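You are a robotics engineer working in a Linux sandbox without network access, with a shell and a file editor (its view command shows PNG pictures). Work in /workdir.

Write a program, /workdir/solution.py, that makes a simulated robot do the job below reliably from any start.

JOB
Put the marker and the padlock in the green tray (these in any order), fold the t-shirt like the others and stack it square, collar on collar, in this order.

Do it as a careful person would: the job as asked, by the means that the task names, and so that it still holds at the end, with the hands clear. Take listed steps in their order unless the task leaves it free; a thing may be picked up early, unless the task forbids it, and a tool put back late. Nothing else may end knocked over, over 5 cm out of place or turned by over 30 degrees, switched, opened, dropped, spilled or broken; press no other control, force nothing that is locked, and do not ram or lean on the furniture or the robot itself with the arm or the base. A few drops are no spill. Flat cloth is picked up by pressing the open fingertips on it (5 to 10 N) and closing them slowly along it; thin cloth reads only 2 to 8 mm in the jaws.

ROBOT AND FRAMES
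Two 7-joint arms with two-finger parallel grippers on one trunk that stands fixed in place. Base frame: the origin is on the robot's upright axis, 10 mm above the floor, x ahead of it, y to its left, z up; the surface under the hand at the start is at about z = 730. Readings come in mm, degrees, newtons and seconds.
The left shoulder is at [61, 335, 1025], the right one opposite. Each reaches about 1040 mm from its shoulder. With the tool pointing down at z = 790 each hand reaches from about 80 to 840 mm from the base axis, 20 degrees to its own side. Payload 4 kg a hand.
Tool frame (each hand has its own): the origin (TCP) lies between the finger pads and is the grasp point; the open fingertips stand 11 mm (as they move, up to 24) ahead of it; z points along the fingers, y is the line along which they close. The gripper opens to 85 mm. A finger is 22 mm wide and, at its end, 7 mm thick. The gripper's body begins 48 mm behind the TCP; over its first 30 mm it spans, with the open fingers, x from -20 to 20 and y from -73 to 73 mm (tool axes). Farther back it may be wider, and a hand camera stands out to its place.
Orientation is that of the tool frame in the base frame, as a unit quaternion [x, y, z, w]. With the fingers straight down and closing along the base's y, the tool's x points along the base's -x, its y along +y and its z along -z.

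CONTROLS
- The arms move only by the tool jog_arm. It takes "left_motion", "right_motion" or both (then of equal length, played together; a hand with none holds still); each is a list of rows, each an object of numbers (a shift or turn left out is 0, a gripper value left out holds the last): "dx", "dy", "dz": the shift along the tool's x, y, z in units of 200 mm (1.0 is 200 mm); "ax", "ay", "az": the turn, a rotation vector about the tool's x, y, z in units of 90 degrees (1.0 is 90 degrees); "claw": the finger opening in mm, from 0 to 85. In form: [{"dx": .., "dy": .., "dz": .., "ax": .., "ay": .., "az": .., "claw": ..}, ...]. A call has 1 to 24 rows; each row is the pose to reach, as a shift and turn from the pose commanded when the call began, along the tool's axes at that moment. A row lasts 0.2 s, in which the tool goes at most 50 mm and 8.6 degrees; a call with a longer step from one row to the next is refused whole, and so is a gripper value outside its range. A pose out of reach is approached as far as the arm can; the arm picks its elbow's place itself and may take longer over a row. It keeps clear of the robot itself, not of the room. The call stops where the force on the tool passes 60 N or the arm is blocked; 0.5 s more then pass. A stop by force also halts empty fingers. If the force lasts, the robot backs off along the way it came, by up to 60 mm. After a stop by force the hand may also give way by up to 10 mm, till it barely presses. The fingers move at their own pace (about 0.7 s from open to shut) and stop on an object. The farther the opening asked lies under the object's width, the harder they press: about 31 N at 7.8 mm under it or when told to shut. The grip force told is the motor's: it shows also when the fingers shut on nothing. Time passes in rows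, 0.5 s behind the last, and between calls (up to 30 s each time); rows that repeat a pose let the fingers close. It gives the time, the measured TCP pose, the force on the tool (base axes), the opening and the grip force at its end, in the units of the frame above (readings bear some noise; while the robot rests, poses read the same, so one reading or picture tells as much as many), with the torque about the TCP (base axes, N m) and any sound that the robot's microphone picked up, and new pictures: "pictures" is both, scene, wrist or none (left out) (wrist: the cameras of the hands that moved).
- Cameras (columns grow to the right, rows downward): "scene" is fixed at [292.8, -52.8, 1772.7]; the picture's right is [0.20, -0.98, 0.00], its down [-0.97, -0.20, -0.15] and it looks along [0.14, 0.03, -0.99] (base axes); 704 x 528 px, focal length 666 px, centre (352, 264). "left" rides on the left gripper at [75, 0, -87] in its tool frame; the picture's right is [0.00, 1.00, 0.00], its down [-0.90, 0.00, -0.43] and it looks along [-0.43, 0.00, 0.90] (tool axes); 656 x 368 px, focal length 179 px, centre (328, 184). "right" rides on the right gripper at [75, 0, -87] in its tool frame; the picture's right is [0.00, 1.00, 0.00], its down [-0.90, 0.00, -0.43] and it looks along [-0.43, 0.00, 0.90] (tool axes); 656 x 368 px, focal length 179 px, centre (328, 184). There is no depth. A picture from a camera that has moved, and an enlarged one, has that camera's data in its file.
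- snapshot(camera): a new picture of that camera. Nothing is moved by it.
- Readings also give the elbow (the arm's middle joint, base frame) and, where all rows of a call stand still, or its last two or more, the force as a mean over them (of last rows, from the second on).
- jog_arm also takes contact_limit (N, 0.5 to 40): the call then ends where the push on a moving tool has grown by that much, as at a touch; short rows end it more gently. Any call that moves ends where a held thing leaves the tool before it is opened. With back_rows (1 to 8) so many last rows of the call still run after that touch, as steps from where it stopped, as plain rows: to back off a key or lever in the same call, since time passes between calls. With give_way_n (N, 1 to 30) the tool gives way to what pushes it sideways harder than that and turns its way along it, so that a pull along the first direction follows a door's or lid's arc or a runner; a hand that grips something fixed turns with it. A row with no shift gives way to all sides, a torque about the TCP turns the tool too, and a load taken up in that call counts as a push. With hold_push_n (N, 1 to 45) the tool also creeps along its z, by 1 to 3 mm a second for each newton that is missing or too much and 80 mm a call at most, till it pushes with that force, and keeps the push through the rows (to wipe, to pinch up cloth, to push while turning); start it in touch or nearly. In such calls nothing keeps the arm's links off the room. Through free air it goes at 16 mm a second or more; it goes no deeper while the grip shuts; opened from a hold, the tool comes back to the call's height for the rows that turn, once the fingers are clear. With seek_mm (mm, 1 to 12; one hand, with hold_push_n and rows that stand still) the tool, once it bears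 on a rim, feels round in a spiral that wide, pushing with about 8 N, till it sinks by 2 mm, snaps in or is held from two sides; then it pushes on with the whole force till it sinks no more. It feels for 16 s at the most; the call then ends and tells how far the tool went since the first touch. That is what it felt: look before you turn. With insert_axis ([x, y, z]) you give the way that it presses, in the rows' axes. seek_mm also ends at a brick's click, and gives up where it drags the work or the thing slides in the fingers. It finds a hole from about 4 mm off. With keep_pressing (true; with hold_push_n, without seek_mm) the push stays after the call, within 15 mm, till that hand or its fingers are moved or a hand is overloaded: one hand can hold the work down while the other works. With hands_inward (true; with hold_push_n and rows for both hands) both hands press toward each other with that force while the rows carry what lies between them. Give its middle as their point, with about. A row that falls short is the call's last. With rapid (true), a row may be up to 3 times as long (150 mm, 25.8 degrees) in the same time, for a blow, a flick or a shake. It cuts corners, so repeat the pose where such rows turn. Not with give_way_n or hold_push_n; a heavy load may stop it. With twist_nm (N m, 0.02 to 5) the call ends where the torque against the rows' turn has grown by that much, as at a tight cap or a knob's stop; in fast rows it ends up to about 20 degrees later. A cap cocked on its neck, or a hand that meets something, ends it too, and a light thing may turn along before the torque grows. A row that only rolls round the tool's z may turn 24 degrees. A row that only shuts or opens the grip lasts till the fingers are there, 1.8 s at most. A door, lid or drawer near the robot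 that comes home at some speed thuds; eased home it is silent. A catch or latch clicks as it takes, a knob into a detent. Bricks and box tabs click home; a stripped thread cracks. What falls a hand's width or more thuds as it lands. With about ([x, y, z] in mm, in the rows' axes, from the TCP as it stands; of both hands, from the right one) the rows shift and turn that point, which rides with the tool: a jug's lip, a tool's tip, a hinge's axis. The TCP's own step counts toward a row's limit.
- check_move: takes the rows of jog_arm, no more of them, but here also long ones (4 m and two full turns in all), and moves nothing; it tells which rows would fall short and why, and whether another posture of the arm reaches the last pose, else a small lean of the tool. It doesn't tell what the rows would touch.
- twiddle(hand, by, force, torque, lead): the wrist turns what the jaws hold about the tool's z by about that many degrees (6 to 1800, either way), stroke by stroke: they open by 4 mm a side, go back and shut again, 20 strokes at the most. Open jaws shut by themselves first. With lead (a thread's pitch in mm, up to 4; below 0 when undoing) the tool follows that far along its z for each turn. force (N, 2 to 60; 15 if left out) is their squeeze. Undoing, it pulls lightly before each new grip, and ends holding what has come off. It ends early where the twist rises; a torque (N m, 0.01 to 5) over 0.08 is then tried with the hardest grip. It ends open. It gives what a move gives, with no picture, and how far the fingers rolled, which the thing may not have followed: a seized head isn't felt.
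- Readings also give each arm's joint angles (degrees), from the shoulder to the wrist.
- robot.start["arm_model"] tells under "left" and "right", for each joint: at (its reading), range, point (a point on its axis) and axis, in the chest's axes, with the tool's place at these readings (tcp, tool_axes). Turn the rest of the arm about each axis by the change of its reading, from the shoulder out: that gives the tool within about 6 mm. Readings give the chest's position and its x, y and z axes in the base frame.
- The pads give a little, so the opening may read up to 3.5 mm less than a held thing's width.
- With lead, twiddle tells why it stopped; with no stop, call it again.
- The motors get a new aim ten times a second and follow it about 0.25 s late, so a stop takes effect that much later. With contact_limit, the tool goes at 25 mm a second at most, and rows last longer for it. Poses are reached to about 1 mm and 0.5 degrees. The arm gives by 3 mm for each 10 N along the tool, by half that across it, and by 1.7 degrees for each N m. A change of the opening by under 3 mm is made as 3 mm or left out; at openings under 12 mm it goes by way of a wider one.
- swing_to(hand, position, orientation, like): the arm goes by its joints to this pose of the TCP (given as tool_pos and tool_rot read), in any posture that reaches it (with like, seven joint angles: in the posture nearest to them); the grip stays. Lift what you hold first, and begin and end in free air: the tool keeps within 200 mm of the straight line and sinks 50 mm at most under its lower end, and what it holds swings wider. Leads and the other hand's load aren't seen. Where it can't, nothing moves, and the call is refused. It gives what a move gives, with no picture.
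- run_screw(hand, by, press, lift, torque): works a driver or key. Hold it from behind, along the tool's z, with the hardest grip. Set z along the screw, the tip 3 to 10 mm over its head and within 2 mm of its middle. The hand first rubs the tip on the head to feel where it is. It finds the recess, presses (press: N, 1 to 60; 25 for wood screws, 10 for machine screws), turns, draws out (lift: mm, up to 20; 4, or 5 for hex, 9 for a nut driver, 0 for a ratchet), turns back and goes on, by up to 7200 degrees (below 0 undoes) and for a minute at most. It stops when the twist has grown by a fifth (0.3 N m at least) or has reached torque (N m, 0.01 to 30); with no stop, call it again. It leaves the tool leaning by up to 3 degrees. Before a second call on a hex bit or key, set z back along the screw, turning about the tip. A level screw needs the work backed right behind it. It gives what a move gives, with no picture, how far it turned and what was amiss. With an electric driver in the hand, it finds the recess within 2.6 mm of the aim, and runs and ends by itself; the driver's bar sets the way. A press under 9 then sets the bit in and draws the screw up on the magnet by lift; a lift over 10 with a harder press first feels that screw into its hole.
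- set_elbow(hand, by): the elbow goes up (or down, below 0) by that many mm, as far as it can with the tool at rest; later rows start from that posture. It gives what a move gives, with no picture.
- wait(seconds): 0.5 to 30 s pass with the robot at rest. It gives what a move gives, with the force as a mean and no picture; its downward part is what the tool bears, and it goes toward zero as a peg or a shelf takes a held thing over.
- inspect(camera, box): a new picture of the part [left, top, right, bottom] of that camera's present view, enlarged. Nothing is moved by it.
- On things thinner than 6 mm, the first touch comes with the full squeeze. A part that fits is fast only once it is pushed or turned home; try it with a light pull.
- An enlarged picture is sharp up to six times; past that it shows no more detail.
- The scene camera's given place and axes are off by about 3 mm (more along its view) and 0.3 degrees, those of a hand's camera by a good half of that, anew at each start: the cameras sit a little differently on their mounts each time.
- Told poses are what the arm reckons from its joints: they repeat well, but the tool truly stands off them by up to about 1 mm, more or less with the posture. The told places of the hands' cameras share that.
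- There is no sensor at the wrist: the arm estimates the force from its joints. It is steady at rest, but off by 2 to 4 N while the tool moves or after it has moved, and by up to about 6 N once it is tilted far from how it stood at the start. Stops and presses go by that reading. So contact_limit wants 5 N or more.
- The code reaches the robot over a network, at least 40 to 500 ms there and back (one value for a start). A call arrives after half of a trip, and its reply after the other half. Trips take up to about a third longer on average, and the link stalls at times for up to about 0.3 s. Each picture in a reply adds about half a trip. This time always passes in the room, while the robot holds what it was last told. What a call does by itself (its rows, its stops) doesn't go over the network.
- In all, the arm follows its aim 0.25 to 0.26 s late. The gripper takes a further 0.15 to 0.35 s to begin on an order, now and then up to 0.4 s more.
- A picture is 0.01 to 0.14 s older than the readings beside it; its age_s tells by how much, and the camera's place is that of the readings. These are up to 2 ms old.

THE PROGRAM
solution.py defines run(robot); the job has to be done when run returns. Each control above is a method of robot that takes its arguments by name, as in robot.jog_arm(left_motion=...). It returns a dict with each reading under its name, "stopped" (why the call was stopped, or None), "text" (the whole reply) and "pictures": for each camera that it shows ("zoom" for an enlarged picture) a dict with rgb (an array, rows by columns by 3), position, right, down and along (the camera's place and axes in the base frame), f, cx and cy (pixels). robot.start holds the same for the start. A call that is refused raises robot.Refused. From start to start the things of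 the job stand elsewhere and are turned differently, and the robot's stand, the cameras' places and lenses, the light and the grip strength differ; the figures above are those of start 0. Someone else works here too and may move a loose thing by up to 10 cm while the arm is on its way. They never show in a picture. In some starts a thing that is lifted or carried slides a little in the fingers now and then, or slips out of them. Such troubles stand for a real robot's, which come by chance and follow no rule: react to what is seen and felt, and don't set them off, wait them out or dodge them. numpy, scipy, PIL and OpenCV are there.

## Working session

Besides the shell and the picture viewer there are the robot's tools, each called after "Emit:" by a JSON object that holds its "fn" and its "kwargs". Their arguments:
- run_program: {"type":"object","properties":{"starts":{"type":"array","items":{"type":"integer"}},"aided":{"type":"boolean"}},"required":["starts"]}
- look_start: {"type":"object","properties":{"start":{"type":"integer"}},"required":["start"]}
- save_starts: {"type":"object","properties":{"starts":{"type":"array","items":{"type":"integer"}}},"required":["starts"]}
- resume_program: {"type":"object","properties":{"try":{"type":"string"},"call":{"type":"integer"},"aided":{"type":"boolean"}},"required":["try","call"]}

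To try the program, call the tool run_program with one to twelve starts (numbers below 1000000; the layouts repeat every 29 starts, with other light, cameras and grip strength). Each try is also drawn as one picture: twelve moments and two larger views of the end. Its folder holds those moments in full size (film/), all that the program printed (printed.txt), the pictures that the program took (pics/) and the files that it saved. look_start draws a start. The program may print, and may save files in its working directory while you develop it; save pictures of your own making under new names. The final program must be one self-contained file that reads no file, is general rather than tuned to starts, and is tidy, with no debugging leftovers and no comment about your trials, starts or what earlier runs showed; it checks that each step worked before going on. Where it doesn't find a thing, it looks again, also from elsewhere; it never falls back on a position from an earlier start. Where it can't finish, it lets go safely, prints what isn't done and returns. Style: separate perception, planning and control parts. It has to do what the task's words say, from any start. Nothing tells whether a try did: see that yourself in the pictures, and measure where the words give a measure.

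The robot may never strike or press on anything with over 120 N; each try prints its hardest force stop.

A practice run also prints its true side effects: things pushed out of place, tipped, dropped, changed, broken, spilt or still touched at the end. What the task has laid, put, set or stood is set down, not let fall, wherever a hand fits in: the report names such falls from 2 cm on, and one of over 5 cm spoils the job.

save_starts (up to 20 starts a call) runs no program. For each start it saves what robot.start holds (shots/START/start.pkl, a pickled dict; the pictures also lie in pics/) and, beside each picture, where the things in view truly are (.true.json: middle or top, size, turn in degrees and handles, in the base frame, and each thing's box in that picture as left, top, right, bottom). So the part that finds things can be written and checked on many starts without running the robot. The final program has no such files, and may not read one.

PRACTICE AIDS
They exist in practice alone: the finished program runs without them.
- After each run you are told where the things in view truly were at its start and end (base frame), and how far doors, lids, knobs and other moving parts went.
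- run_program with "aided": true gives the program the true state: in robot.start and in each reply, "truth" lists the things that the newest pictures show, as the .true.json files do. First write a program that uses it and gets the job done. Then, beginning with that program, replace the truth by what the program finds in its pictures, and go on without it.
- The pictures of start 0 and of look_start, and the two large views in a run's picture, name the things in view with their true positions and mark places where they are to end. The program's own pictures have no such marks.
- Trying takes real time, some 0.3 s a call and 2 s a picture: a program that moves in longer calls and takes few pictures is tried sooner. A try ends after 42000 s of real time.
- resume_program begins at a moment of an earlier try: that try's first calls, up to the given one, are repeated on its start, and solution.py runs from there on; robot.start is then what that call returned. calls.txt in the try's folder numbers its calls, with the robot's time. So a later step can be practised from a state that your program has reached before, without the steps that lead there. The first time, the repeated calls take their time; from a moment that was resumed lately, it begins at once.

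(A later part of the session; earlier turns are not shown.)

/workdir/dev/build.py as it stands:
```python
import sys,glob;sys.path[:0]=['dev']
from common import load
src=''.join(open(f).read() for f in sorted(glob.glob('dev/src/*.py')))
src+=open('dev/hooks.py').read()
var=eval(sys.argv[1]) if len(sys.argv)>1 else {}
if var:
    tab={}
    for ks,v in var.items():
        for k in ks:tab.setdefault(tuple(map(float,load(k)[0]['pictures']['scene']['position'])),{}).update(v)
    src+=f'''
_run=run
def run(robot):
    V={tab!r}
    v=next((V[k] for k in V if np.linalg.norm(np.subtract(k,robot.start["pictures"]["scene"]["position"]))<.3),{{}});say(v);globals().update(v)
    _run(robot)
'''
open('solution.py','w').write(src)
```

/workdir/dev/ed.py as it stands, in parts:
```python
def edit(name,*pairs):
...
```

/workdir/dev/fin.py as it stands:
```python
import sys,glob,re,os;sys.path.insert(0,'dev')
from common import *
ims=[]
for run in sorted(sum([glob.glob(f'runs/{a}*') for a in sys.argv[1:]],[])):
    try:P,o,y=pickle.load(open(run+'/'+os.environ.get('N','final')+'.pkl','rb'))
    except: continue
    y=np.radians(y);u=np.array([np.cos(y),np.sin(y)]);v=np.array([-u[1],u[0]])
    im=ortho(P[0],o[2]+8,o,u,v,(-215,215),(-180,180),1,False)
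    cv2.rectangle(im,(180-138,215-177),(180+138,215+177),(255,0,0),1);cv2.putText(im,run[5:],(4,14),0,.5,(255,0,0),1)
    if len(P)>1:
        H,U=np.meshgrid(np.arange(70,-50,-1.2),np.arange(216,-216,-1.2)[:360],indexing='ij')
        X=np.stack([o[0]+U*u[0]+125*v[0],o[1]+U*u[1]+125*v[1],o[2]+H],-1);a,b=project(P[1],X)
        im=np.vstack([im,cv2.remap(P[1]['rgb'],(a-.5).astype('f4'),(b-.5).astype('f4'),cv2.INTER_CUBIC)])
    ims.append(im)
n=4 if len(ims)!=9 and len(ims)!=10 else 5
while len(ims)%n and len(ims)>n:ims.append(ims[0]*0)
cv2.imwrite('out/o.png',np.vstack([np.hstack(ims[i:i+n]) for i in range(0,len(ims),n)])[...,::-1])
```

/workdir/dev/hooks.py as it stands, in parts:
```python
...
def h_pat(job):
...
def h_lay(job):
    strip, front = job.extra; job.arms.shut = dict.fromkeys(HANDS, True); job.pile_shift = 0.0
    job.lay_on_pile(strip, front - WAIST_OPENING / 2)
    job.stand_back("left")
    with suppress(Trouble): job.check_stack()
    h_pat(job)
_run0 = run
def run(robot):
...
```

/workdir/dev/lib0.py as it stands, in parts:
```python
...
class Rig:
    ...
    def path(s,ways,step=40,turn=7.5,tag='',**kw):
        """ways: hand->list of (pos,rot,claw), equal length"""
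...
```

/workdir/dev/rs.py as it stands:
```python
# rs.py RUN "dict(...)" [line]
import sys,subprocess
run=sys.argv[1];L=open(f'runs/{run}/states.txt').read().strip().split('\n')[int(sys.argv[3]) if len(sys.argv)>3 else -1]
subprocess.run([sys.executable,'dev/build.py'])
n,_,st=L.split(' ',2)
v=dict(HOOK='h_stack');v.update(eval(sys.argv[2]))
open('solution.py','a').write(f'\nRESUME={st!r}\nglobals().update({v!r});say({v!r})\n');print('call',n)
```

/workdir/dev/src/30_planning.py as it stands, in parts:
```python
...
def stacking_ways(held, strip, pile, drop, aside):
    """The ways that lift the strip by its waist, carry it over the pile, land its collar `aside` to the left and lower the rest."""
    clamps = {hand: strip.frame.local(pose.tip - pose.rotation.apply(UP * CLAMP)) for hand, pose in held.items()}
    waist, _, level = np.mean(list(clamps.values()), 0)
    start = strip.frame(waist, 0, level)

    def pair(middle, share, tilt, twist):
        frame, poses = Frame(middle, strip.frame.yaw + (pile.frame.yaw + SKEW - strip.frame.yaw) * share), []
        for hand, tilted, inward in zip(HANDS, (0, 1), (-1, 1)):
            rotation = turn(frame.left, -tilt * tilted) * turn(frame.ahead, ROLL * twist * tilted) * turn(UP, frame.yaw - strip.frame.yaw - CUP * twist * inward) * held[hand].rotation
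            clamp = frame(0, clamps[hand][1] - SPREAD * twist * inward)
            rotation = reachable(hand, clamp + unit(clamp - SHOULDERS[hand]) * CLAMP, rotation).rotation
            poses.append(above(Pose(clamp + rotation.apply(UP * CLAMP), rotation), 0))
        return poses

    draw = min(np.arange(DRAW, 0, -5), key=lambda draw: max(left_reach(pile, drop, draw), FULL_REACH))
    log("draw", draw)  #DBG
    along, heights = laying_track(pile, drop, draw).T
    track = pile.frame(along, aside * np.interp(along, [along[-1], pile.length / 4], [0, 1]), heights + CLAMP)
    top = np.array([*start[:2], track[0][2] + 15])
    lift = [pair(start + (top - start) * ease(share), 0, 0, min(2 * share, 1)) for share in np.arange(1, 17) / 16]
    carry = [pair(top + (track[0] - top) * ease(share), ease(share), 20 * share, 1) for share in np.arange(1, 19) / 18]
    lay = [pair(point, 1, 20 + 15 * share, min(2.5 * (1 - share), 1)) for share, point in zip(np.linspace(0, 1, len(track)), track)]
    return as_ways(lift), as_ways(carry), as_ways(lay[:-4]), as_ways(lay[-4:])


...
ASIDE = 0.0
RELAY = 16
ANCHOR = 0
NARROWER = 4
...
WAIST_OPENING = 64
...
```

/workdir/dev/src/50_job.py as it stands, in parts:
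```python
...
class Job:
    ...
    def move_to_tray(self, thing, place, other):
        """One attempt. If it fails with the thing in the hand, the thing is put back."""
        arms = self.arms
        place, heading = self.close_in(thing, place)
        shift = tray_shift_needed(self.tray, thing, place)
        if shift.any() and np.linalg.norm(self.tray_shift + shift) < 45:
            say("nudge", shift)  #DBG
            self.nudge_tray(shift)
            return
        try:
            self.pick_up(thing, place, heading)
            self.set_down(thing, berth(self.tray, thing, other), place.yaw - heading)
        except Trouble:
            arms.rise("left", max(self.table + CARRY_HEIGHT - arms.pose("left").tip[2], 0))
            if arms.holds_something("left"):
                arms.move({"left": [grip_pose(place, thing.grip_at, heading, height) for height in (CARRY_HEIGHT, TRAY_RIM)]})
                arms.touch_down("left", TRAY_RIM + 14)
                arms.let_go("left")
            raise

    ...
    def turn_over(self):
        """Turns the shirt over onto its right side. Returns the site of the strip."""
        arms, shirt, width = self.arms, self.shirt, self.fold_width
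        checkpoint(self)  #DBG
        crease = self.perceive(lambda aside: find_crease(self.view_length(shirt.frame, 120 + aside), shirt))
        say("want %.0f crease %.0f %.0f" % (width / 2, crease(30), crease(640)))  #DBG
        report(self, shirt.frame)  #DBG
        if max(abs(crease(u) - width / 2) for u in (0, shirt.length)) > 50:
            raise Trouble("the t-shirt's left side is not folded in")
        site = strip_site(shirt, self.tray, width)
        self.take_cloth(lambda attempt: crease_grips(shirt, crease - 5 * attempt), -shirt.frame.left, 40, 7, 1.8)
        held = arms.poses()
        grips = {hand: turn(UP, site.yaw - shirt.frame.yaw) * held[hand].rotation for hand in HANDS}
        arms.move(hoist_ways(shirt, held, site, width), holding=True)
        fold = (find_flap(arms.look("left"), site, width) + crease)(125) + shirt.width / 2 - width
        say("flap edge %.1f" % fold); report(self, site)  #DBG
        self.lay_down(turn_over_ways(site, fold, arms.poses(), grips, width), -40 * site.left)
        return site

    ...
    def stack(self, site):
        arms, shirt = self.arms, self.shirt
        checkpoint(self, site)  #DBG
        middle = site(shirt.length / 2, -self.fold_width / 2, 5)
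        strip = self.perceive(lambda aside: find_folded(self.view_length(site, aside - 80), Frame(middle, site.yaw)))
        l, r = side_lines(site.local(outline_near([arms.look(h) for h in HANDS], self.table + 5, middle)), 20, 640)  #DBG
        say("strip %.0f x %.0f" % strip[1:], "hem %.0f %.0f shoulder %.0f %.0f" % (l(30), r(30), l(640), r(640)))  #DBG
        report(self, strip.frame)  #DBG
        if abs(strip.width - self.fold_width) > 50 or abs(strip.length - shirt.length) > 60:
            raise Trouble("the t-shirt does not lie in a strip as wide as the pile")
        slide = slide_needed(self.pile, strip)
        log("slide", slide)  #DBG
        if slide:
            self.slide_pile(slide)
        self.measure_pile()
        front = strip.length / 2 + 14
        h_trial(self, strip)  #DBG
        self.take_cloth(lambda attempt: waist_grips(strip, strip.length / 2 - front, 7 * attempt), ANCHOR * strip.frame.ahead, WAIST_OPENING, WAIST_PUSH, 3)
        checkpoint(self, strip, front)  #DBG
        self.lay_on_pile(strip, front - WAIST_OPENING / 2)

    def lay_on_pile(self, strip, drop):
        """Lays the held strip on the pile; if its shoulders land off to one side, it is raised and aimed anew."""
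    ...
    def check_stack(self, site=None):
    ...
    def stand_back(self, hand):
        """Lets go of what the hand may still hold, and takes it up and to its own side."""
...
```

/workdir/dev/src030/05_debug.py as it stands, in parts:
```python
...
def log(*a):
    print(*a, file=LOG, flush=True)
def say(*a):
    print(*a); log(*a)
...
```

Emit:
{"fn": "resume_program", "kwargs": {"try": "030_start111", "call": 75, "aided": true}}

```text
start 111: the program ran to its end; ended at 229 s after 34 calls; force stops 0; side effects: wj pile was pushed out of place; picture: runs/031_start111/film.png
truly, at the start (base frame, mm): marker middle [443.0, 327.0, 750.0], turned -138.0 degrees; finds top [562.0, 257.0, 745.0], turned -95.0 degrees; padlock middle [343.0, 341.0, 749.0], turned -38.0 degrees; blue t-shirt middle [661.0, -143.0, 743.0], its own corners (two of the hem, then the upper outer ends) [[273.0, -358.0, 743.0], [318.0, 138.0, 743.0], [875.0, 201.0, 742.0], [810.0, -520.0, 742.0]], the middle of its top edge [973.0, -172.0, 743.0], 100% lying open; green tray middle [562.0, 257.0, 756.0], turned -95.0 degrees
truly, at the end (base frame, mm): marker middle [544.0, 275.0, 754.0], turned -95.0 degrees; finds top [563.0, 257.0, 745.0], turned -95.0 degrees; padlock middle [576.0, 218.0, 753.0], turned -6.0 degrees; blue t-shirt middle [423.0, -432.0, 794.0], its own corners (two of the hem, then the upper outer ends) [[552.0, -432.0, 786.0], [582.0, -494.0, 786.0], [505.0, -407.0, 811.0], [535.0, -440.0, 807.0]], the middle of its top edge [592.0, -451.0, 782.0], 28% lying open; folded blue t-shirt middle [427.0, -434.0, 770.0], turned -92.0 degrees; folded blue t-shirt middle [443.0, -435.0, 750.0], turned -94.0 degrees; green tray middle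 [563.0, 257.0, 756.0], turned -95.0 degrees
{'HOOK': 'h_lay'}
landed 32 12
landed again [np.float64(26.0), np.float64(18.0)]
stacked [5. 3. 8.] 0.8 360 285
over [23. 97.] [ 14. 113.] ends 2 10
```

```bash
cd /workdir && python dev/rs.py 030_start112 "dict(HOOK='h_lay')"
```

```text
call 75
```

Emit:
{"fn": "resume_program", "kwargs": {"try": "030_start112", "call": 75, "aided": true}}

```text
start 112: the program ran to its end; ended at 230 s after 31 calls; force stops 0; side effects: wj pile was pushed out of place; picture: runs/032_start112/film.png
truly, at the start (base frame, mm): marker middle [520.0, 277.0, 752.0], turned 140.0 degrees; finds top [624.0, 110.0, 746.0], turned -95.0 degrees; padlock middle [477.0, 64.0, 750.0], turned -129.0 degrees; blue t-shirt middle [722.0, -291.0, 744.0], its own corners (two of the hem, then the upper outer ends) [[333.0, -504.0, 744.0], [380.0, -9.0, 744.0], [937.0, 52.0, 744.0], [869.0, -669.0, 743.0]], the middle of its top edge [1034.0, -321.0, 744.0], 100% lying open; green tray middle [624.0, 110.0, 757.0], turned -95.0 degrees
truly, at the end (base frame, mm): marker middle [599.0, 124.0, 756.0], turned 85.0 degrees; finds top [624.0, 110.0, 746.0], turned -95.0 degrees; padlock middle [633.0, 68.0, 754.0], turned 175.0 degrees; blue t-shirt middle [495.0, -452.0, 797.0], its own corners (two of the hem, then the upper outer ends) [[647.0, -417.0, 791.0], [637.0, -503.0, 799.0], [587.0, -441.0, 818.0], [602.0, -464.0, 808.0]], the middle of its top edge [662.0, -454.0, 783.0], 28% lying open; folded blue t-shirt middle [501.0, -456.0, 771.0], turned -92.0 degrees; folded blue t-shirt middle [515.0, -457.0, 751.0], turned -94.0 degrees; green tray middle [624.0, 110.0, 757.0], turned -95.0 degrees
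{'HOOK': 'h_lay'}
landed 26 10
landed again [np.float64(20.0), np.float64(12.5)]
stacked [4. 5. 8.] 2.0 357 280
over [ 22. 111.] [  8. 101.] ends 8 8
```

```bash
cd /workdir && ls runs | tail -2; python dev/fin.py 030_start111 030_start112 031 032 033
```

```text
031_start111
032_start112Traceback (most recent call last):
  File "/workdir/dev/fin.py", line 17, in <module>
    cv2.imwrite('out/o.png',np.vstack([np.hstack(ims[i:i+n]) for i in range(0,len(ims),n)])[...,::-1])
                                       ~~~~~~~~~^^^^^^^^^^^^
    return _nx.concatenate(arrs, 1, dtype=dtype, casting=casting)
           ~~~~~~~~~~~~~~~^^^^^^^^^^^^^^^^^^^^^^^^^^^^^^^^^^^^^^^
ValueError: all the input array dimensions except for the concatenation axis must match exactly, but along dimension 0, the array at index 0 has size 530 and the array at index 2 has size 430
```

View /workdir/out/o.png

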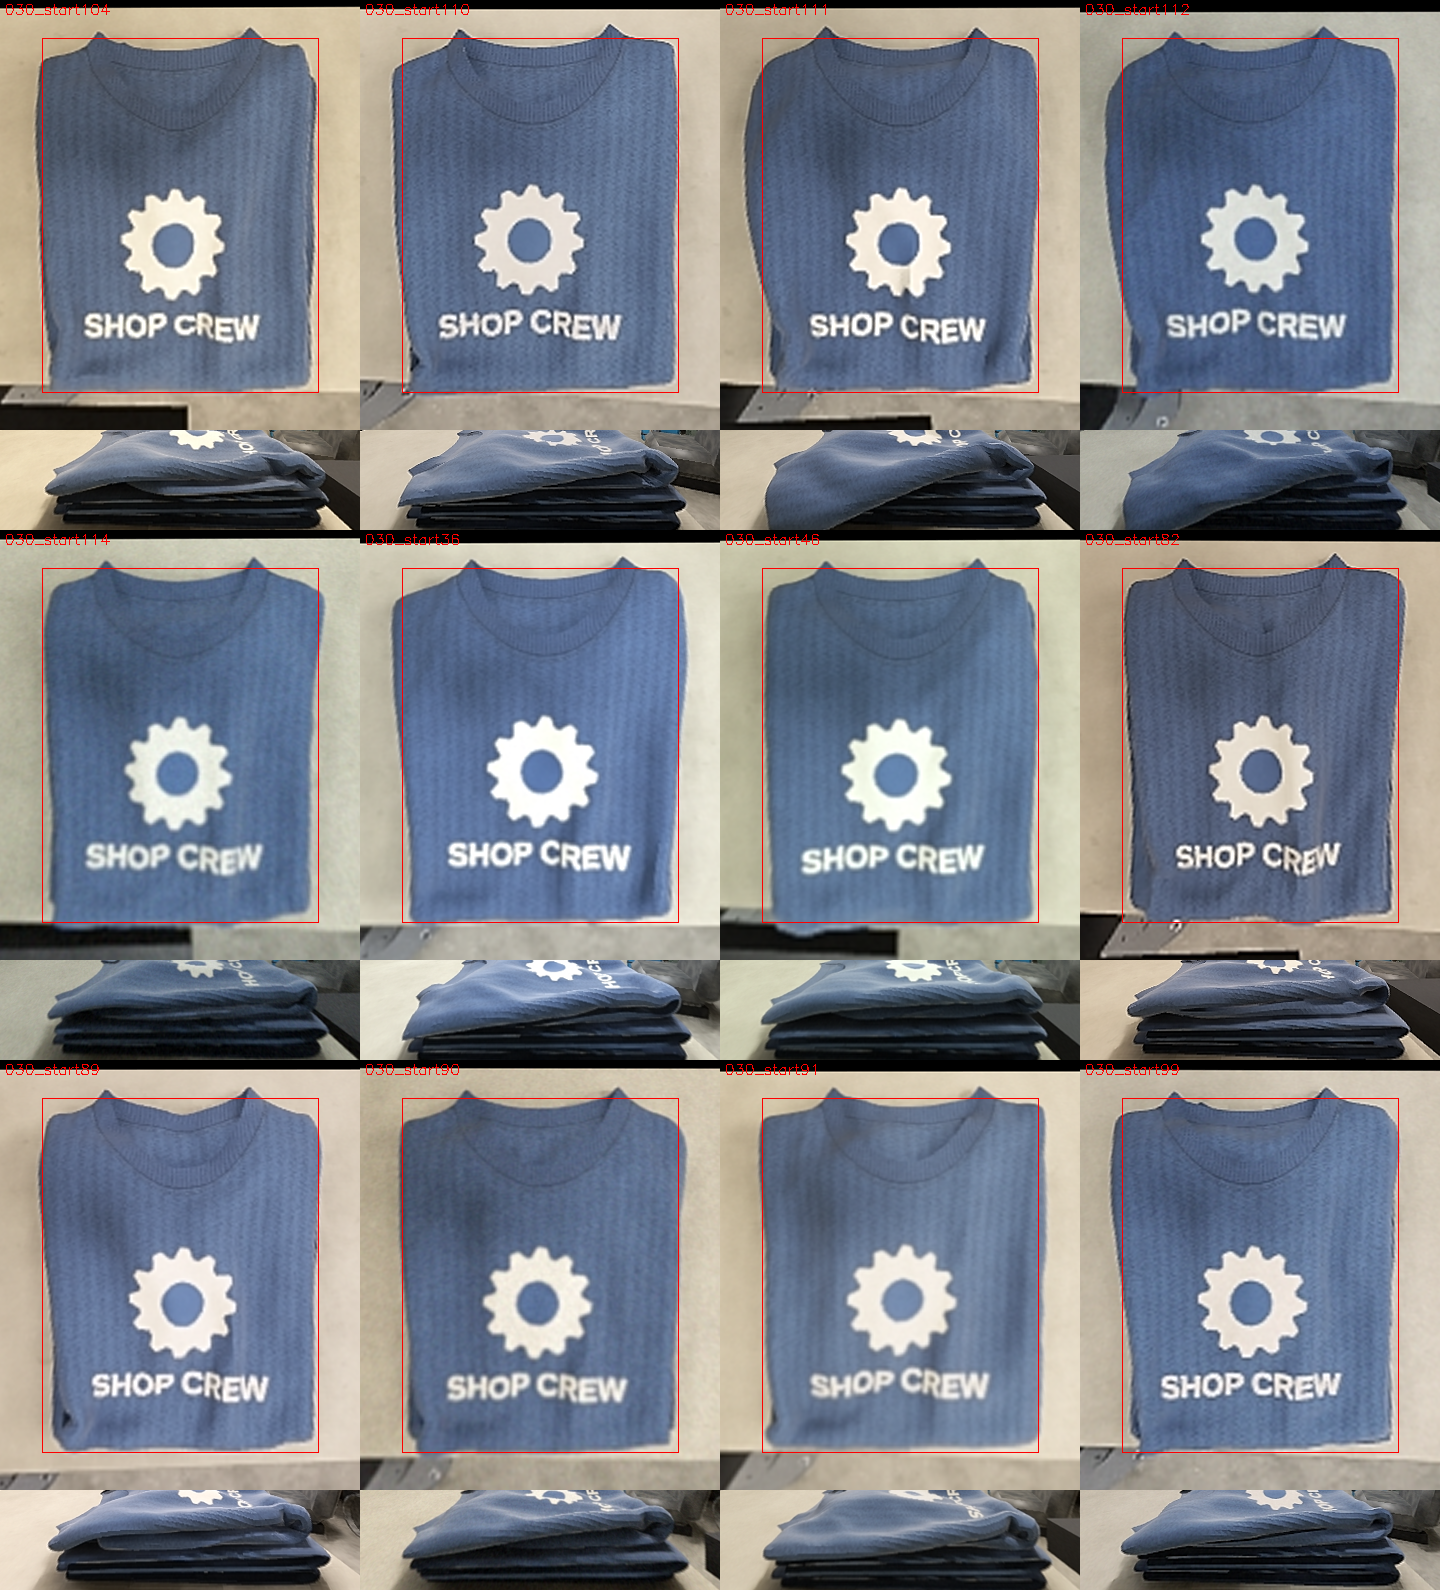

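```bash
cd /workdir && sed -i 's/^    ims.append(im)/    ims.append(np.pad(im,((0,530-len(im)),(0,0),(0,0))))/' dev/fin.py && sed -i '1a if os.path.exists("out/o.png"):os.remove("out/o.png")' dev/fin.py && cat > dev/s3.py <<'E'
import sys,glob,re,numpy as np
out=[]
for run in sorted(sum([glob.glob(f'runs/{a}*') for a in sys.argv[1:]],[])):
    t=open(run+'/log.txt').read()
    L=re.findall(r'TRUE.*',t)
    if len(L)<6 or 'ROLL' in t: continue
    P=[np.array([[float(x) for x in g.split()] for g in re.findall(r'\[([-\d\. ]+)\]',l)]) for l in L]
    if P[3][4,2]<20: continue
    ov=float(re.findall(r'over \[ *(-?\d+)',t)[0]); w=re.findall(r'pinch (\[.*?\])',t)[-1]
    f=lambda a:' '.join('%4.0f'%x for x in a)
    out.append((ov,'%3.0f %-4s %-11s strip %s | lift L %s R %s | carry L %s R %s n %s | end L %s R %s'%(ov,run.split('start')[1],w,f(P[2][2:5,1]),f((P[3][2]-P[3][4])),f(P[3][3]-P[3][4]),f(P[4][2]-P[4][4]),f(P[4][3]-P[4][4]),f(P[4][4,1:]),f(P[5][2]),f(P[5][3]))))
for o in sorted(out):print(o[1])
E
python dev/s3.py 024 029 030; python - <<'E'
import cv2,numpy as np,glob
rows=[]
for r in ('030_start111','030_start112','030_start114','030_start89'):
    fs=sorted(glob.glob(f'/workdir/runs/{r}/pics/*.png'));L=[i for i,f in enumerate(fs) if 'left' in f]
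    rows.append(np.vstack([cv2.imread(fs[k])[:270,158:498] for k in (L[-4],L[-3],L[-3]+1)]))
cv2.imwrite('/workdir/out/m.png',np.hstack(rows))
E
```

```text
  2 114  [7.5, 8.2]  strip   53  -97   -4 | lift L   -9   53  123 R  -34  -17   91 | carry L  -37   35  100 R  -81   -9   87 n   -3   47 | end L   66   41   32 R   71  -22    4
  2 46   [7.5, 8.4]  strip   59  -95   -1 | lift L  -16   49  117 R  -58    2   91 | carry L  -43    2   88 R  -99  -26   88 n   27   48 | end L   85   11   14 R   58    4    1
  2 82   [8.5, 8.1]  strip   48 -101   -1 | lift L  -23   43  113 R  -47  -33   89 | carry L   17   15  111 R  -28  -50   87 n   20   47 | end L   70   45   25 R   77  -29    6
  3 39   [8.4, 8.0]  strip   49  -95   -8 | lift L  -11   53  119 R  -54   -2   90 | carry L   10   25  117 R  -54  -12   89 n   17   48 | end L   60   52   13 R   63  -11   -0
  3 53   [7.3, 7.7]  strip   58  -99   -0 | lift L  -15   48  120 R  -56    1   88 | carry L  -27   40  106 R  -95    8   86 n   -3   48 | end L   68   33   24 R   61   -2   12
  3 68   [8.4, 8.0]  strip   54  -89   -7 | lift L  -16   43  110 R  -61  -15   82 | carry L  -16   32  105 R  -88  -12   78 n   10   52 | end L   65   52   27 R   74  -22    4
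  3 89   [8.5, 6.9]  strip   50  -99   -1 | lift L    2   40  118 R  -33  -21   90 | carry L   19   17  117 R  -42  -28   85 n   23   62 | end L   63   56   34 R   64  -19    5
  4 41   [7.9, 7.9]  strip   47  -86   -5 | lift L  -31   34  107 R  -68  -10   91 | carry L  -39   16   90 R -101  -20   84 n   21   51 | end L   86    3   17 R   66    2    0
  4 90   [7.8, 6.8]  strip   57  -87   -6 | lift L  -27   45  112 R  -57  -28   85 | carry L  -49   23  102 R -104  -11   75 n   18   59 | end L   80   28   29 R   72   -6    4
  5 31   [8.5, 7.5]  strip   51  -81   -7 | lift L  -28   49  112 R  -57   10   91 | carry L  -47   22  100 R  -81    7   90 n   15   50 | end L   82   18   26 R   63   19    5
  6 104  [9.2, 7.6]  strip   61  -91   -3 | lift L  -13   45  116 R  -52   20   88 | carry L  -49   20  107 R  -96  -16   82 n   18   55 | end L   66   33   25 R   71   24    8
  6 91   [8.4, 7.3]  strip   40  -68  -13 | lift L  -17   34  108 R  -60  -21   92 | carry L  -23   24  110 R  -80  -10   86 n   16   50 | end L   63   35   32 R   72   -7   18
 13 36   [8.5, 7.5]  strip   42  -83  -16 | lift L  -15   49  111 R  -50  -11   84 | carry L  -22   26  102 R  -81   -4   77 n   -1   45 | end L   76   35   23 R   77  -18    0
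 14 110  [6.4, 7.7]  strip   45  -97   -8 | lift L  -19   47  116 R  -35  -15   76 | carry L  -41   13  108 R  -51  -32   68 n   24   49 | end L   68   43   31 R   90   -5   11
 14 99   [7.6, 6.8]  strip   44 -108   -1 | lift L  -18   37  105 R  -27  -66   89 | carry L  -13   21   98 R  -24  -61   78 n   19   48 | end L   73   43   20 R   72  -68   18
 20 36   [6.8, 6.8]  strip   55  -84   -8 | lift L  -24   51  110 R  -15  -17   72 | carry L  -46    1   92 R  -27  -38   68 n   22   44 | end L   81   26   14 R   95  -34   20
 23 111  [7.9, 7.9]  strip   54  -94  -11 | lift L   -1   35   98 R   -4   -5   66 | carry L   -8   26   95 R  -45    1   60 n   -4   42 | end L   76   35   30 R  108    3   27
 24 112  [8.4, 7.1]  strip   67  -88   -3 | lift L  -10   39  100 R  -23  -17   71 | carry L   -5   22   93 R  -45  -24   66 n   16   42 | end L   78   35   32 R   88  -16   22
 24 46   [8.1, 8.1]  strip   55  -94    2 | lift L   -5   51  108 R  -25  -36   74 | carry L  -14   32  102 R  -76  -25   68 n    8   42 | end L   73   39   24 R   91  -19    6
```

View /workdir/out/m.png

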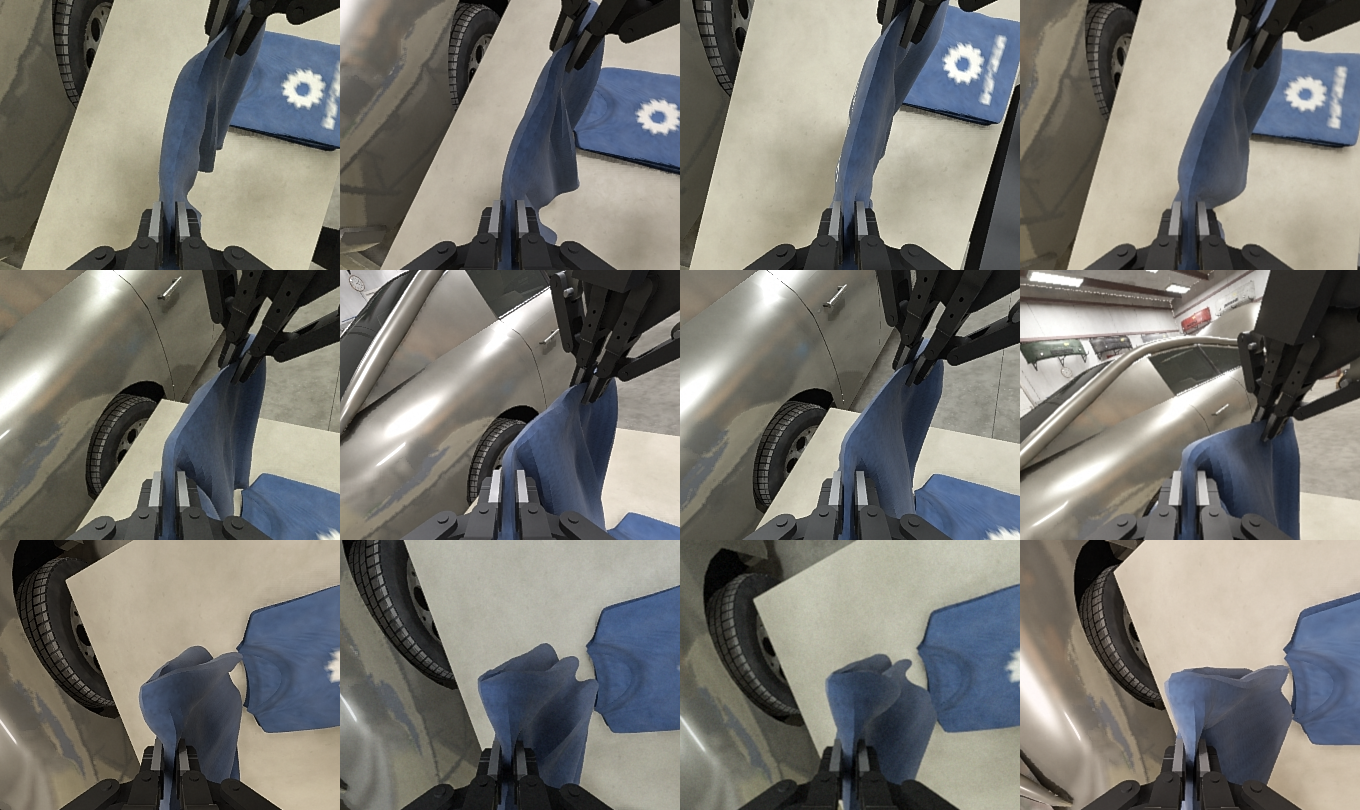

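```bash
cd /workdir && python - <<'E'
import sys;sys.path.insert(0,'dev')
from ed import edit
edit('30_planning.py',('    top = np.array([*start[:2], track[0][2] + 15])','    top = np.array([*strip.frame(waist + PEEL, 0)[:2], track[0][2] + 15])'),('RELAY = 16','RELAY = 99\nPEEL = 0.0'))
s=open('dev/hooks.py').read()
s=s.replace('''    job.lay_on_pile(strip, front - WAIST_OPENING / 2)
    job.stand_back("left")
    with suppress(Trouble): job.check_stack()
    h_pat(job)''','''    job.lay_on_pile(strip, front - WAIST_OPENING / 2)
    job.stand_back("left")
    with suppress(Trouble): job.check_stack()
    say(*[l[5:l.index("{")] + "\\n" for l in open("log.txt") if "TRUE" in l])''')
open('dev/hooks.py','w').write(s)
E
python dev/rs.py 030_start111 "dict(HOOK='h_lay',PEEL=220)"
```

```text
call 75
```

Emit:
{"fn": "resume_program", "kwargs": {"try": "030_start111", "call": 75, "aided": true}}

```text
start 111: the program ran to its end; ended at 229 s after 32 calls; force stops 0; side effects: wj pile was pushed out of place; picture: runs/033_start111/film.png
truly, at the start (base frame, mm): marker middle [443.0, 327.0, 750.0], turned -138.0 degrees; finds top [562.0, 257.0, 745.0], turned -95.0 degrees; padlock middle [343.0, 341.0, 749.0], turned -38.0 degrees; blue t-shirt middle [661.0, -143.0, 743.0], its own corners (two of the hem, then the upper outer ends) [[273.0, -358.0, 743.0], [318.0, 138.0, 743.0], [875.0, 201.0, 742.0], [810.0, -520.0, 742.0]], the middle of its top edge [973.0, -172.0, 743.0], 100% lying open; green tray middle [562.0, 257.0, 756.0], turned -95.0 degrees
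truly, at the end (base frame, mm): marker middle [544.0, 275.0, 754.0], turned -95.0 degrees; finds top [563.0, 257.0, 745.0], turned -95.0 degrees; padlock middle [576.0, 218.0, 753.0], turned -6.0 degrees; blue t-shirt middle [424.0, -429.0, 794.0], its own corners (two of the hem, then the upper outer ends) [[548.0, -410.0, 785.0], [573.0, -488.0, 790.0], [512.0, -439.0, 811.0], [524.0, -443.0, 790.0]], the middle of its top edge [595.0, -438.0, 782.0], 27% lying open; folded blue t-shirt middle [427.0, -434.0, 770.0], turned -92.0 degrees; folded blue t-shirt middle [443.0, -435.0, 750.0], turned -94.0 degrees; green tray middle [563.0, 257.0, 756.0], turned -95.0 degrees
{'HOOK': 'h_lay', 'PEEL': 220}
landed 32 10
stacked [7. 7. 8.] 2.5 363 279
UE [392. 309.  68.] [403. 275.  57.] [448. 289. 145.] [396. 277. 125.] neck [484. 284.  56.] top 399.0 
 UE [194.  24.  54.] [216. -39.  30.] [255.  -3. 119.] [194.  -9. 108.] neck [290.   1.  40.] top 385.0 
 UE [119.  28.   5.] [147. -49.  10.] [84. -2. 31.] [97. -6. 10.] neck [167.   2.   2.] top 45.0
```

```bash
cd /workdir && python dev/rs.py 030_start112 "dict(HOOK='h_lay',PEEL=220)"
```

```text
call 75
```

Emit:
{"fn": "resume_program", "kwargs": {"try": "030_start112", "call": 75, "aided": true}}

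```text
start 112: the program ran to its end; ended at 219 s after 24 calls; force stops 0; side effects: wj pile was pushed out of place; picture: runs/034_start112/film.png
truly, at the start (base frame, mm): marker middle [520.0, 277.0, 752.0], turned 140.0 degrees; finds top [624.0, 110.0, 746.0], turned -95.0 degrees; padlock middle [477.0, 64.0, 750.0], turned -129.0 degrees; blue t-shirt middle [722.0, -291.0, 744.0], its own corners (two of the hem, then the upper outer ends) [[333.0, -504.0, 744.0], [380.0, -9.0, 744.0], [937.0, 52.0, 744.0], [869.0, -669.0, 743.0]], the middle of its top edge [1034.0, -321.0, 744.0], 100% lying open; green tray middle [624.0, 110.0, 757.0], turned -95.0 degrees
truly, at the end (base frame, mm): marker middle [599.0, 124.0, 756.0], turned 85.0 degrees; finds top [624.0, 110.0, 746.0], turned -95.0 degrees; padlock middle [633.0, 68.0, 754.0], turned 175.0 degrees; blue t-shirt middle [495.0, -452.0, 796.0], its own corners (two of the hem, then the upper outer ends) [[641.0, -417.0, 784.0], [645.0, -507.0, 790.0], [587.0, -440.0, 815.0], [592.0, -472.0, 800.0]], the middle of its top edge [669.0, -457.0, 783.0], 28% lying open; folded blue t-shirt middle [501.0, -456.0, 771.0], turned -92.0 degrees; folded blue t-shirt middle [515.0, -457.0, 751.0], turned -94.0 degrees; green tray middle [624.0, 110.0, 757.0], turned -95.0 degrees
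{'HOOK': 'h_lay', 'PEEL': 220}
landed 18 12
stacked [5. 3. 8.] 1.6 364 283
UE [429. 321.  54.] [387. 259.  59.] [474. 324. 154.] [410. 274. 128.] neck [477. 297.  59.] top 401.20000000000005 
 UE [207.  38.  42.] [214. -29.  33.] [264.  29. 127.] [201.  -3. 111.] neck [282.  12.  42.] top 391.20000000000005 
 UE [139.  42.  -4.] [146. -48.   2.] [86. 18. 27.] [ 92. -14.  12.] neck [168.   3.  -5.] top 34.200000000000045
```

```bash
cd /workdir && python dev/rs.py 030_start111 "dict(HOOK='h_lay',CUP=4)"
```

```text
call 75
```

Emit:
{"fn": "resume_program", "kwargs": {"try": "030_start111", "call": 75, "aided": true}}

```text
start 111: the program ran to its end; ended at 230 s after 32 calls; force stops 0; side effects: wj pile was pushed out of place; picture: runs/035_start111/film.png
truly, at the start (base frame, mm): marker middle [443.0, 327.0, 750.0], turned -138.0 degrees; finds top [562.0, 257.0, 745.0], turned -95.0 degrees; padlock middle [343.0, 341.0, 749.0], turned -38.0 degrees; blue t-shirt middle [661.0, -143.0, 743.0], its own corners (two of the hem, then the upper outer ends) [[273.0, -358.0, 743.0], [318.0, 138.0, 743.0], [875.0, 201.0, 742.0], [810.0, -520.0, 742.0]], the middle of its top edge [973.0, -172.0, 743.0], 100% lying open; green tray middle [562.0, 257.0, 756.0], turned -95.0 degrees
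truly, at the end (base frame, mm): marker middle [544.0, 275.0, 754.0], turned -95.0 degrees; finds top [563.0, 257.0, 745.0], turned -95.0 degrees; padlock middle [576.0, 218.0, 753.0], turned -6.0 degrees; blue t-shirt middle [423.0, -430.0, 794.0], its own corners (two of the hem, then the upper outer ends) [[546.0, -412.0, 790.0], [579.0, -503.0, 789.0], [509.0, -425.0, 810.0], [532.0, -441.0, 809.0]], the middle of its top edge [592.0, -442.0, 782.0], 28% lying open; folded blue t-shirt middle [427.0, -434.0, 770.0], turned -92.0 degrees; folded blue t-shirt middle [443.0, -435.0, 750.0], turned -94.0 degrees; green tray middle [563.0, 257.0, 756.0], turned -95.0 degrees
{'HOOK': 'h_lay', 'CUP': 4}
landed 30 12
stacked [6. 6. 8.] 2.0 360 281
UE [171. 318.  56.] [185. 255.  47.] [222. 312. 136.] [203. 295. 107.] neck [222. 295.  42.] top 390.0 
 UE [212.  16.  54.] [214. -41.  29.] [262.   7. 131.] [238.   4. 101.] neck [285.  -5.  42.] top 386.0 
 UE [118.  26.  10.] [153. -64.   9.] [81. 12. 30.] [104.  -3.  29.] neck [164.  -2.   2.] top 47.0
```

```bash
cd /workdir && python dev/rs.py 030_start111 "dict(HOOK='h_lay',CUP=27)"; for r in runs/029* runs/030* runs/024_start{31,36,41,46,53}; do python - $r <<'E'
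import sys,re,numpy as np
t=open(sys.argv[1]+'/log.txt').read()
g=lambda l:[(np.array(list(map(float,a.split()))),float(w)) for a,w in re.findall(r' [lr]\[([^]]*)\] F\[[^]]*\] w(\S+)',l)]
a=g(re.findall(r'move<pinch<take_cloth<stack.*',t)[-1]);b=g(re.findall(r'stroke<pinch<take_cloth<stack.*',t)[-1]);c=g(re.findall(r'move<stack.*',t)[0])
print(sys.argv[1][5:],re.findall(r'over \[ *(-?\d+)',t)[0],'gap %.0f %.0f %.0f'%tuple(np.linalg.norm(x[0][0]-x[1][0]) for x in (a,b,c)),'Lmove',b[0][0]-a[0][0],'w',b[0][1],c[0][1],b[1][1],c[1][1])
E
done
```

```text
call 75
029_start39 3 gap 148 143 141 Lmove [-1. -6. -3.] w 8.4 8.4 8.0 8.0
029_start68 3 gap 146 139 137 Lmove [-1. -6. -1.] w 8.4 8.4 8.0 8.0
030_start104 6 gap 151 144 146 Lmove [ 0. -7. -3.] w 9.2 9.2 7.6 7.6
030_start110 14 gap 147 139 139 Lmove [ 0. -8. -5.] w 6.4 6.4 7.7 7.7
030_start111 23 gap 146 139 136 Lmove [-1. -7. -3.] w 7.9 7.9 7.9 7.9
030_start112 24 gap 153 143 140 Lmove [ -1. -10.  -7.] w 8.4 8.4 7.1 7.1
030_start114 2 gap 144 137 138 Lmove [ 0. -7. -2.] w 7.5 7.1 8.2 8.2
030_start36 13 gap 151 143 142 Lmove [ 0. -7. -1.] w 8.5 8.2 7.5 7.5
030_start46 2 gap 146 138 140 Lmove [ 0. -8. -4.] w 7.5 7.2 8.4 8.4
030_start82 2 gap 139 125 123 Lmove [  0. -13.  -5.] w 8.5 8.1 8.1 8.1
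030_start89 3 gap 145 136 135 Lmove [ 0. -9. -7.] w 8.5 8.5 6.9 6.9
030_start90 4 gap 141 133 129 Lmove [-1. -8. -6.] w 7.8 7.8 6.8 6.8
030_start91 6 gap 164 156 156 Lmove [-1. -8. -3.] w 8.4 8.4 7.3 7.3
030_start99 14 gap 148 139 136 Lmove [-1. -8. -6.] w 7.6 7.2 6.8 6.4
024_start31 5 gap 155 147 147 Lmove [-1. -8. -6.] w 8.5 8.1 7.5 7.5
024_start36 20 gap 152 145 145 Lmove [-1. -7. -3.] w 6.8 6.8 6.8 6.8
024_start41 4 gap 149 141 139 Lmove [  0.  -9. -10.] w 7.9 7.6 7.9 7.6
024_start46 24 gap 146 136 137 Lmove [-1. -9. -8.] w 8.1 8.1 8.1 8.1
024_start53 3 gap 144 136 136 Lmove [-1. -8. -7.] w 7.3 6.8 7.7 7.7
```

Emit:
{"fn": "resume_program", "kwargs": {"try": "030_start111", "call": 75, "aided": true}}

```text
start 111: the program ran to its end; ended at 228 s after 32 calls; force stops 0; side effects: wj pile was pushed out of place; picture: runs/036_start111/film.png
truly, at the start (base frame, mm): marker middle [443.0, 327.0, 750.0], turned -138.0 degrees; finds top [562.0, 257.0, 745.0], turned -95.0 degrees; padlock middle [343.0, 341.0, 749.0], turned -38.0 degrees; blue t-shirt middle [661.0, -143.0, 743.0], its own corners (two of the hem, then the upper outer ends) [[273.0, -358.0, 743.0], [318.0, 138.0, 743.0], [875.0, 201.0, 742.0], [810.0, -520.0, 742.0]], the middle of its top edge [973.0, -172.0, 743.0], 100% lying open; green tray middle [562.0, 257.0, 756.0], turned -95.0 degrees
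truly, at the end (base frame, mm): marker middle [544.0, 275.0, 754.0], turned -95.0 degrees; finds top [563.0, 257.0, 745.0], turned -95.0 degrees; padlock middle [576.0, 218.0, 753.0], turned -6.0 degrees; blue t-shirt middle [424.0, -429.0, 793.0], its own corners (two of the hem, then the upper outer ends) [[561.0, -427.0, 782.0], [584.0, -490.0, 785.0], [497.0, -382.0, 798.0], [533.0, -445.0, 804.0]], the middle of its top edge [595.0, -450.0, 782.0], 28% lying open; folded blue t-shirt middle [427.0, -434.0, 770.0], turned -92.0 degrees; folded blue t-shirt middle [443.0, -435.0, 750.0], turned -94.0 degrees; green tray middle [563.0, 257.0, 756.0], turned -95.0 degrees
{'HOOK': 'h_lay', 'CUP': 27}
landed 26 10
stacked [8. 5. 8.] 1.6 360 280
UE [210. 310.  55.] [190. 271.  49.] [226. 352. 152.] [215. 283. 112.] neck [233. 296.  42.] top 390.0 
 UE [229.  11.  54.] [224. -21.  34.] [282.  39. 149.] [233.   2. 101.] neck [278.   1.  39.] top 385.0 
 UE [133.  11.   2.] [158. -51.   5.] [68. 54. 18.] [106.  -7.  24.] neck [168. -10.   2.] top 43.0
```

```bash
cd /workdir && grep -n "waist_grips\|stacking_ways(\|front = \|lay_down(lay" dev/src021/50_job.py; grep -n "def pinch" -A22 dev/src021/40_control.py; cat > dev/s4.py <<'E'
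import sys,glob,re,numpy as np
for a in sys.argv[1:]:
  out=[]
  for run in sorted(sum([glob.glob(f'runs/{b}*') for b in a.split(',')],[])):
    t=open(run+'/log.txt').read()
    L=re.findall(r'TRUE.*',t)
    if len(L)<6 or 'ROLL' in t or 'over [' not in t: continue
    P=[np.array([[float(x) for x in g.split()] for g in re.findall(r'\[([-\d\. ]+)\]',l)]) for l in L]
    if P[3][4,2]<20: continue
    ov=float(re.findall(r'over \[ *(-?\d+)',t)[0]); w=re.findall(r'pinch (\[.*?\])',t)[2:]
    z=P[3][:4,2]-P[3][4,2]
    out.append((ov,'%3.0f %-4s Lflap hem %3.0f cuff %3.0f  Rflap hem %3.0f cuff %3.0f neck %3.0f %s'%(ov,run.split('start')[1],z[0],z[3],z[1],z[2],P[3][4,2],''.join(w))))
  print(a)
  for o in sorted(out):print(o[1])
E
python dev/s4.py 024,029,030 021; grep -h "^trial" runs/02[23]*/printed.txt
```

```text
251:        front = strip.length / 2 + 14
252:        self.take_cloth(waist_grips(strip, strip.length / 2 - front), strip.frame.ahead, WAIST_OPENING, WAIST_PUSH, 5)
254:        lift, carry, lay = stacking_ways(arms.poses(), strip, self.pile, front - WAIST_OPENING / 2)
258:        self.lay_down(lay, -40 * self.pile.frame.ahead, (11, 0))
139:    def pinch(self, grips, anchor, opening, push):
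140-        """Presses the open fingertips on cloth and shuts them, while the finger toward `anchor` stays put."""
141-        self.move({hand: [above(pose, height, opening) for height in (80, 7)] for hand, pose in grips.items()})
142-        rows, self.trail = {}, []
143-        for hand in grips:
144-            pose = self.pose(hand)
145-            closing = pose.rotation.apply([0, 1, 0])
146-            closing *= np.sign(closing @ anchor)
147-            rows[hand] = [shifted(pose, closing * (opening - max(gap, 4)) / 2, gap)
148-                          for gap in [*[opening] * 5, *np.arange(opening, 0, -8), 0, 0, 0]]
149-        stopped = self.play(rows, hold_push_n=push)
150-        if stopped:
151-            raise Trouble(f"a pinch was stopped ({stopped})")
152-        self.play({hand: [shifted(self.pose(hand), UP * 14)] for hand in grips})
153-        self.trail = [self.poses()]
154-
155-
024,029,030
  2 114  Lflap hem  11 cuff  91  Rflap hem  14 cuff 123 neck  40 [7.5, 8.2]
  2 46   Lflap hem   8 cuff  91  Rflap hem   9 cuff 117 neck  42 [7.5, 8.4]
  2 82   Lflap hem   8 cuff  89  Rflap hem   3 cuff 113 neck  45 [8.5, 8.1]
  3 39   Lflap hem  10 cuff  90  Rflap hem   6 cuff 119 neck  46 [8.4, 8.0]
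  3 53   Lflap hem  -6 cuff  88  Rflap hem   8 cuff 120 neck  42 [7.3, 7.7]
  3 68   Lflap hem   7 cuff  82  Rflap hem  -3 cuff 110 neck  49 [8.4, 8.0]
  3 89   Lflap hem  11 cuff  90  Rflap hem   9 cuff 118 neck  49 [8.5, 6.9]
  4 41   Lflap hem  10 cuff  91  Rflap hem   7 cuff 107 neck  42 [7.9, 7.9]
  4 90   Lflap hem  10 cuff  85  Rflap hem  -1 cuff 112 neck  46 [7.8, 6.8]
  5 31   Lflap hem  -1 cuff  91  Rflap hem  10 cuff 112 neck  43 [8.5, 7.5]
  6 104  Lflap hem   7 cuff  88  Rflap hem   3 cuff 116 neck  45 [9.2, 7.6]
  6 91   Lflap hem  10 cuff  92  Rflap hem  -4 cuff 108 neck  47 [8.4, 7.3]
 13 36   Lflap hem  12 cuff  84  Rflap hem   3 cuff 111 neck  42 [8.5, 7.5]
 14 110  Lflap hem  15 cuff  76  Rflap hem  -2 cuff 116 neck  42 [6.4, 7.7]
 14 99   Lflap hem  -1 cuff  89  Rflap hem   3 cuff 105 neck  46 [7.6, 6.8]
 20 36   Lflap hem  16 cuff  72  Rflap hem   8 cuff 110 neck  42 [6.8, 6.8]
 23 111  Lflap hem  13 cuff  66  Rflap hem   7 cuff  98 neck  42 [7.9, 7.9]
 24 112  Lflap hem   1 cuff  71  Rflap hem   9 cuff 100 neck  44 [8.4, 7.1]
 24 46   Lflap hem  14 cuff  74  Rflap hem  14 cuff 108 neck  40 [8.1, 8.1]
021
  2 12   Lflap hem   6 cuff  82  Rflap hem   6 cuff 110 neck  50 [6.8, 7.2]
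  2 19   Lflap hem   8 cuff  86  Rflap hem   8 cuff 108 neck  50 [8.4, 7.2]
  3 0    Lflap hem  -8 cuff  90  Rflap hem   3 cuff 112 neck  50 [6.4, 7.1]
  3 15   Lflap hem   8 cuff  90  Rflap hem   4 cuff 130 neck  44 [8.0, 7.2]
  3 27   Lflap hem   8 cuff  90  Rflap hem  -8 cuff 114 neck  50 [7.6, 6.8]
  4 2    Lflap hem   6 cuff  88  Rflap hem   2 cuff 104 neck  58 [7.7, 6.1]
  6 26   Lflap hem   8 cuff  85  Rflap hem  -1 cuff 117 neck  45 [7.1, 6.9]
  6 28   Lflap hem   7 cuff  88  Rflap hem  10 cuff 115 neck  51 [7.2, 6.8]
  9 18   Lflap hem  21 cuff  78  Rflap hem   9 cuff 104 neck  49 [6.4, 7.2]
 15 11   Lflap hem  -5 cuff  77  Rflap hem -14 cuff 112 neck  58 [11.7, 8.2]
 32 24   Lflap hem  69 cuff  64  Rflap hem  92 cuff 107 neck  29 [4.8, 4.5][10.9, 7.7]
trial -125 0 80 10 [8.0, 4.0]
```

```bash
cd /workdir && python - <<'E'
import sys;sys.path.insert(0,'dev')
from ed import edit
edit('30_planning.py',('ANCHOR = 0','ANCHOR = 1'),('    closing *= np.sign(closing @ anchor)\n','    closing *= np.sign(closing @ anchor) * np.linalg.norm(anchor)\n'))
s=open('dev/src/50_job.py').read()
for k in ('say("want','say("flap edge','say("strip %','say("nudge'): s=s.replace(k,'log'+k[3:])
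open('dev/src/50_job.py','w').write(s)
E
python dev/build.py; python -m pyflakes solution.py 2>&1 | head
```

```text
python3.13: No module named pyflakes
```

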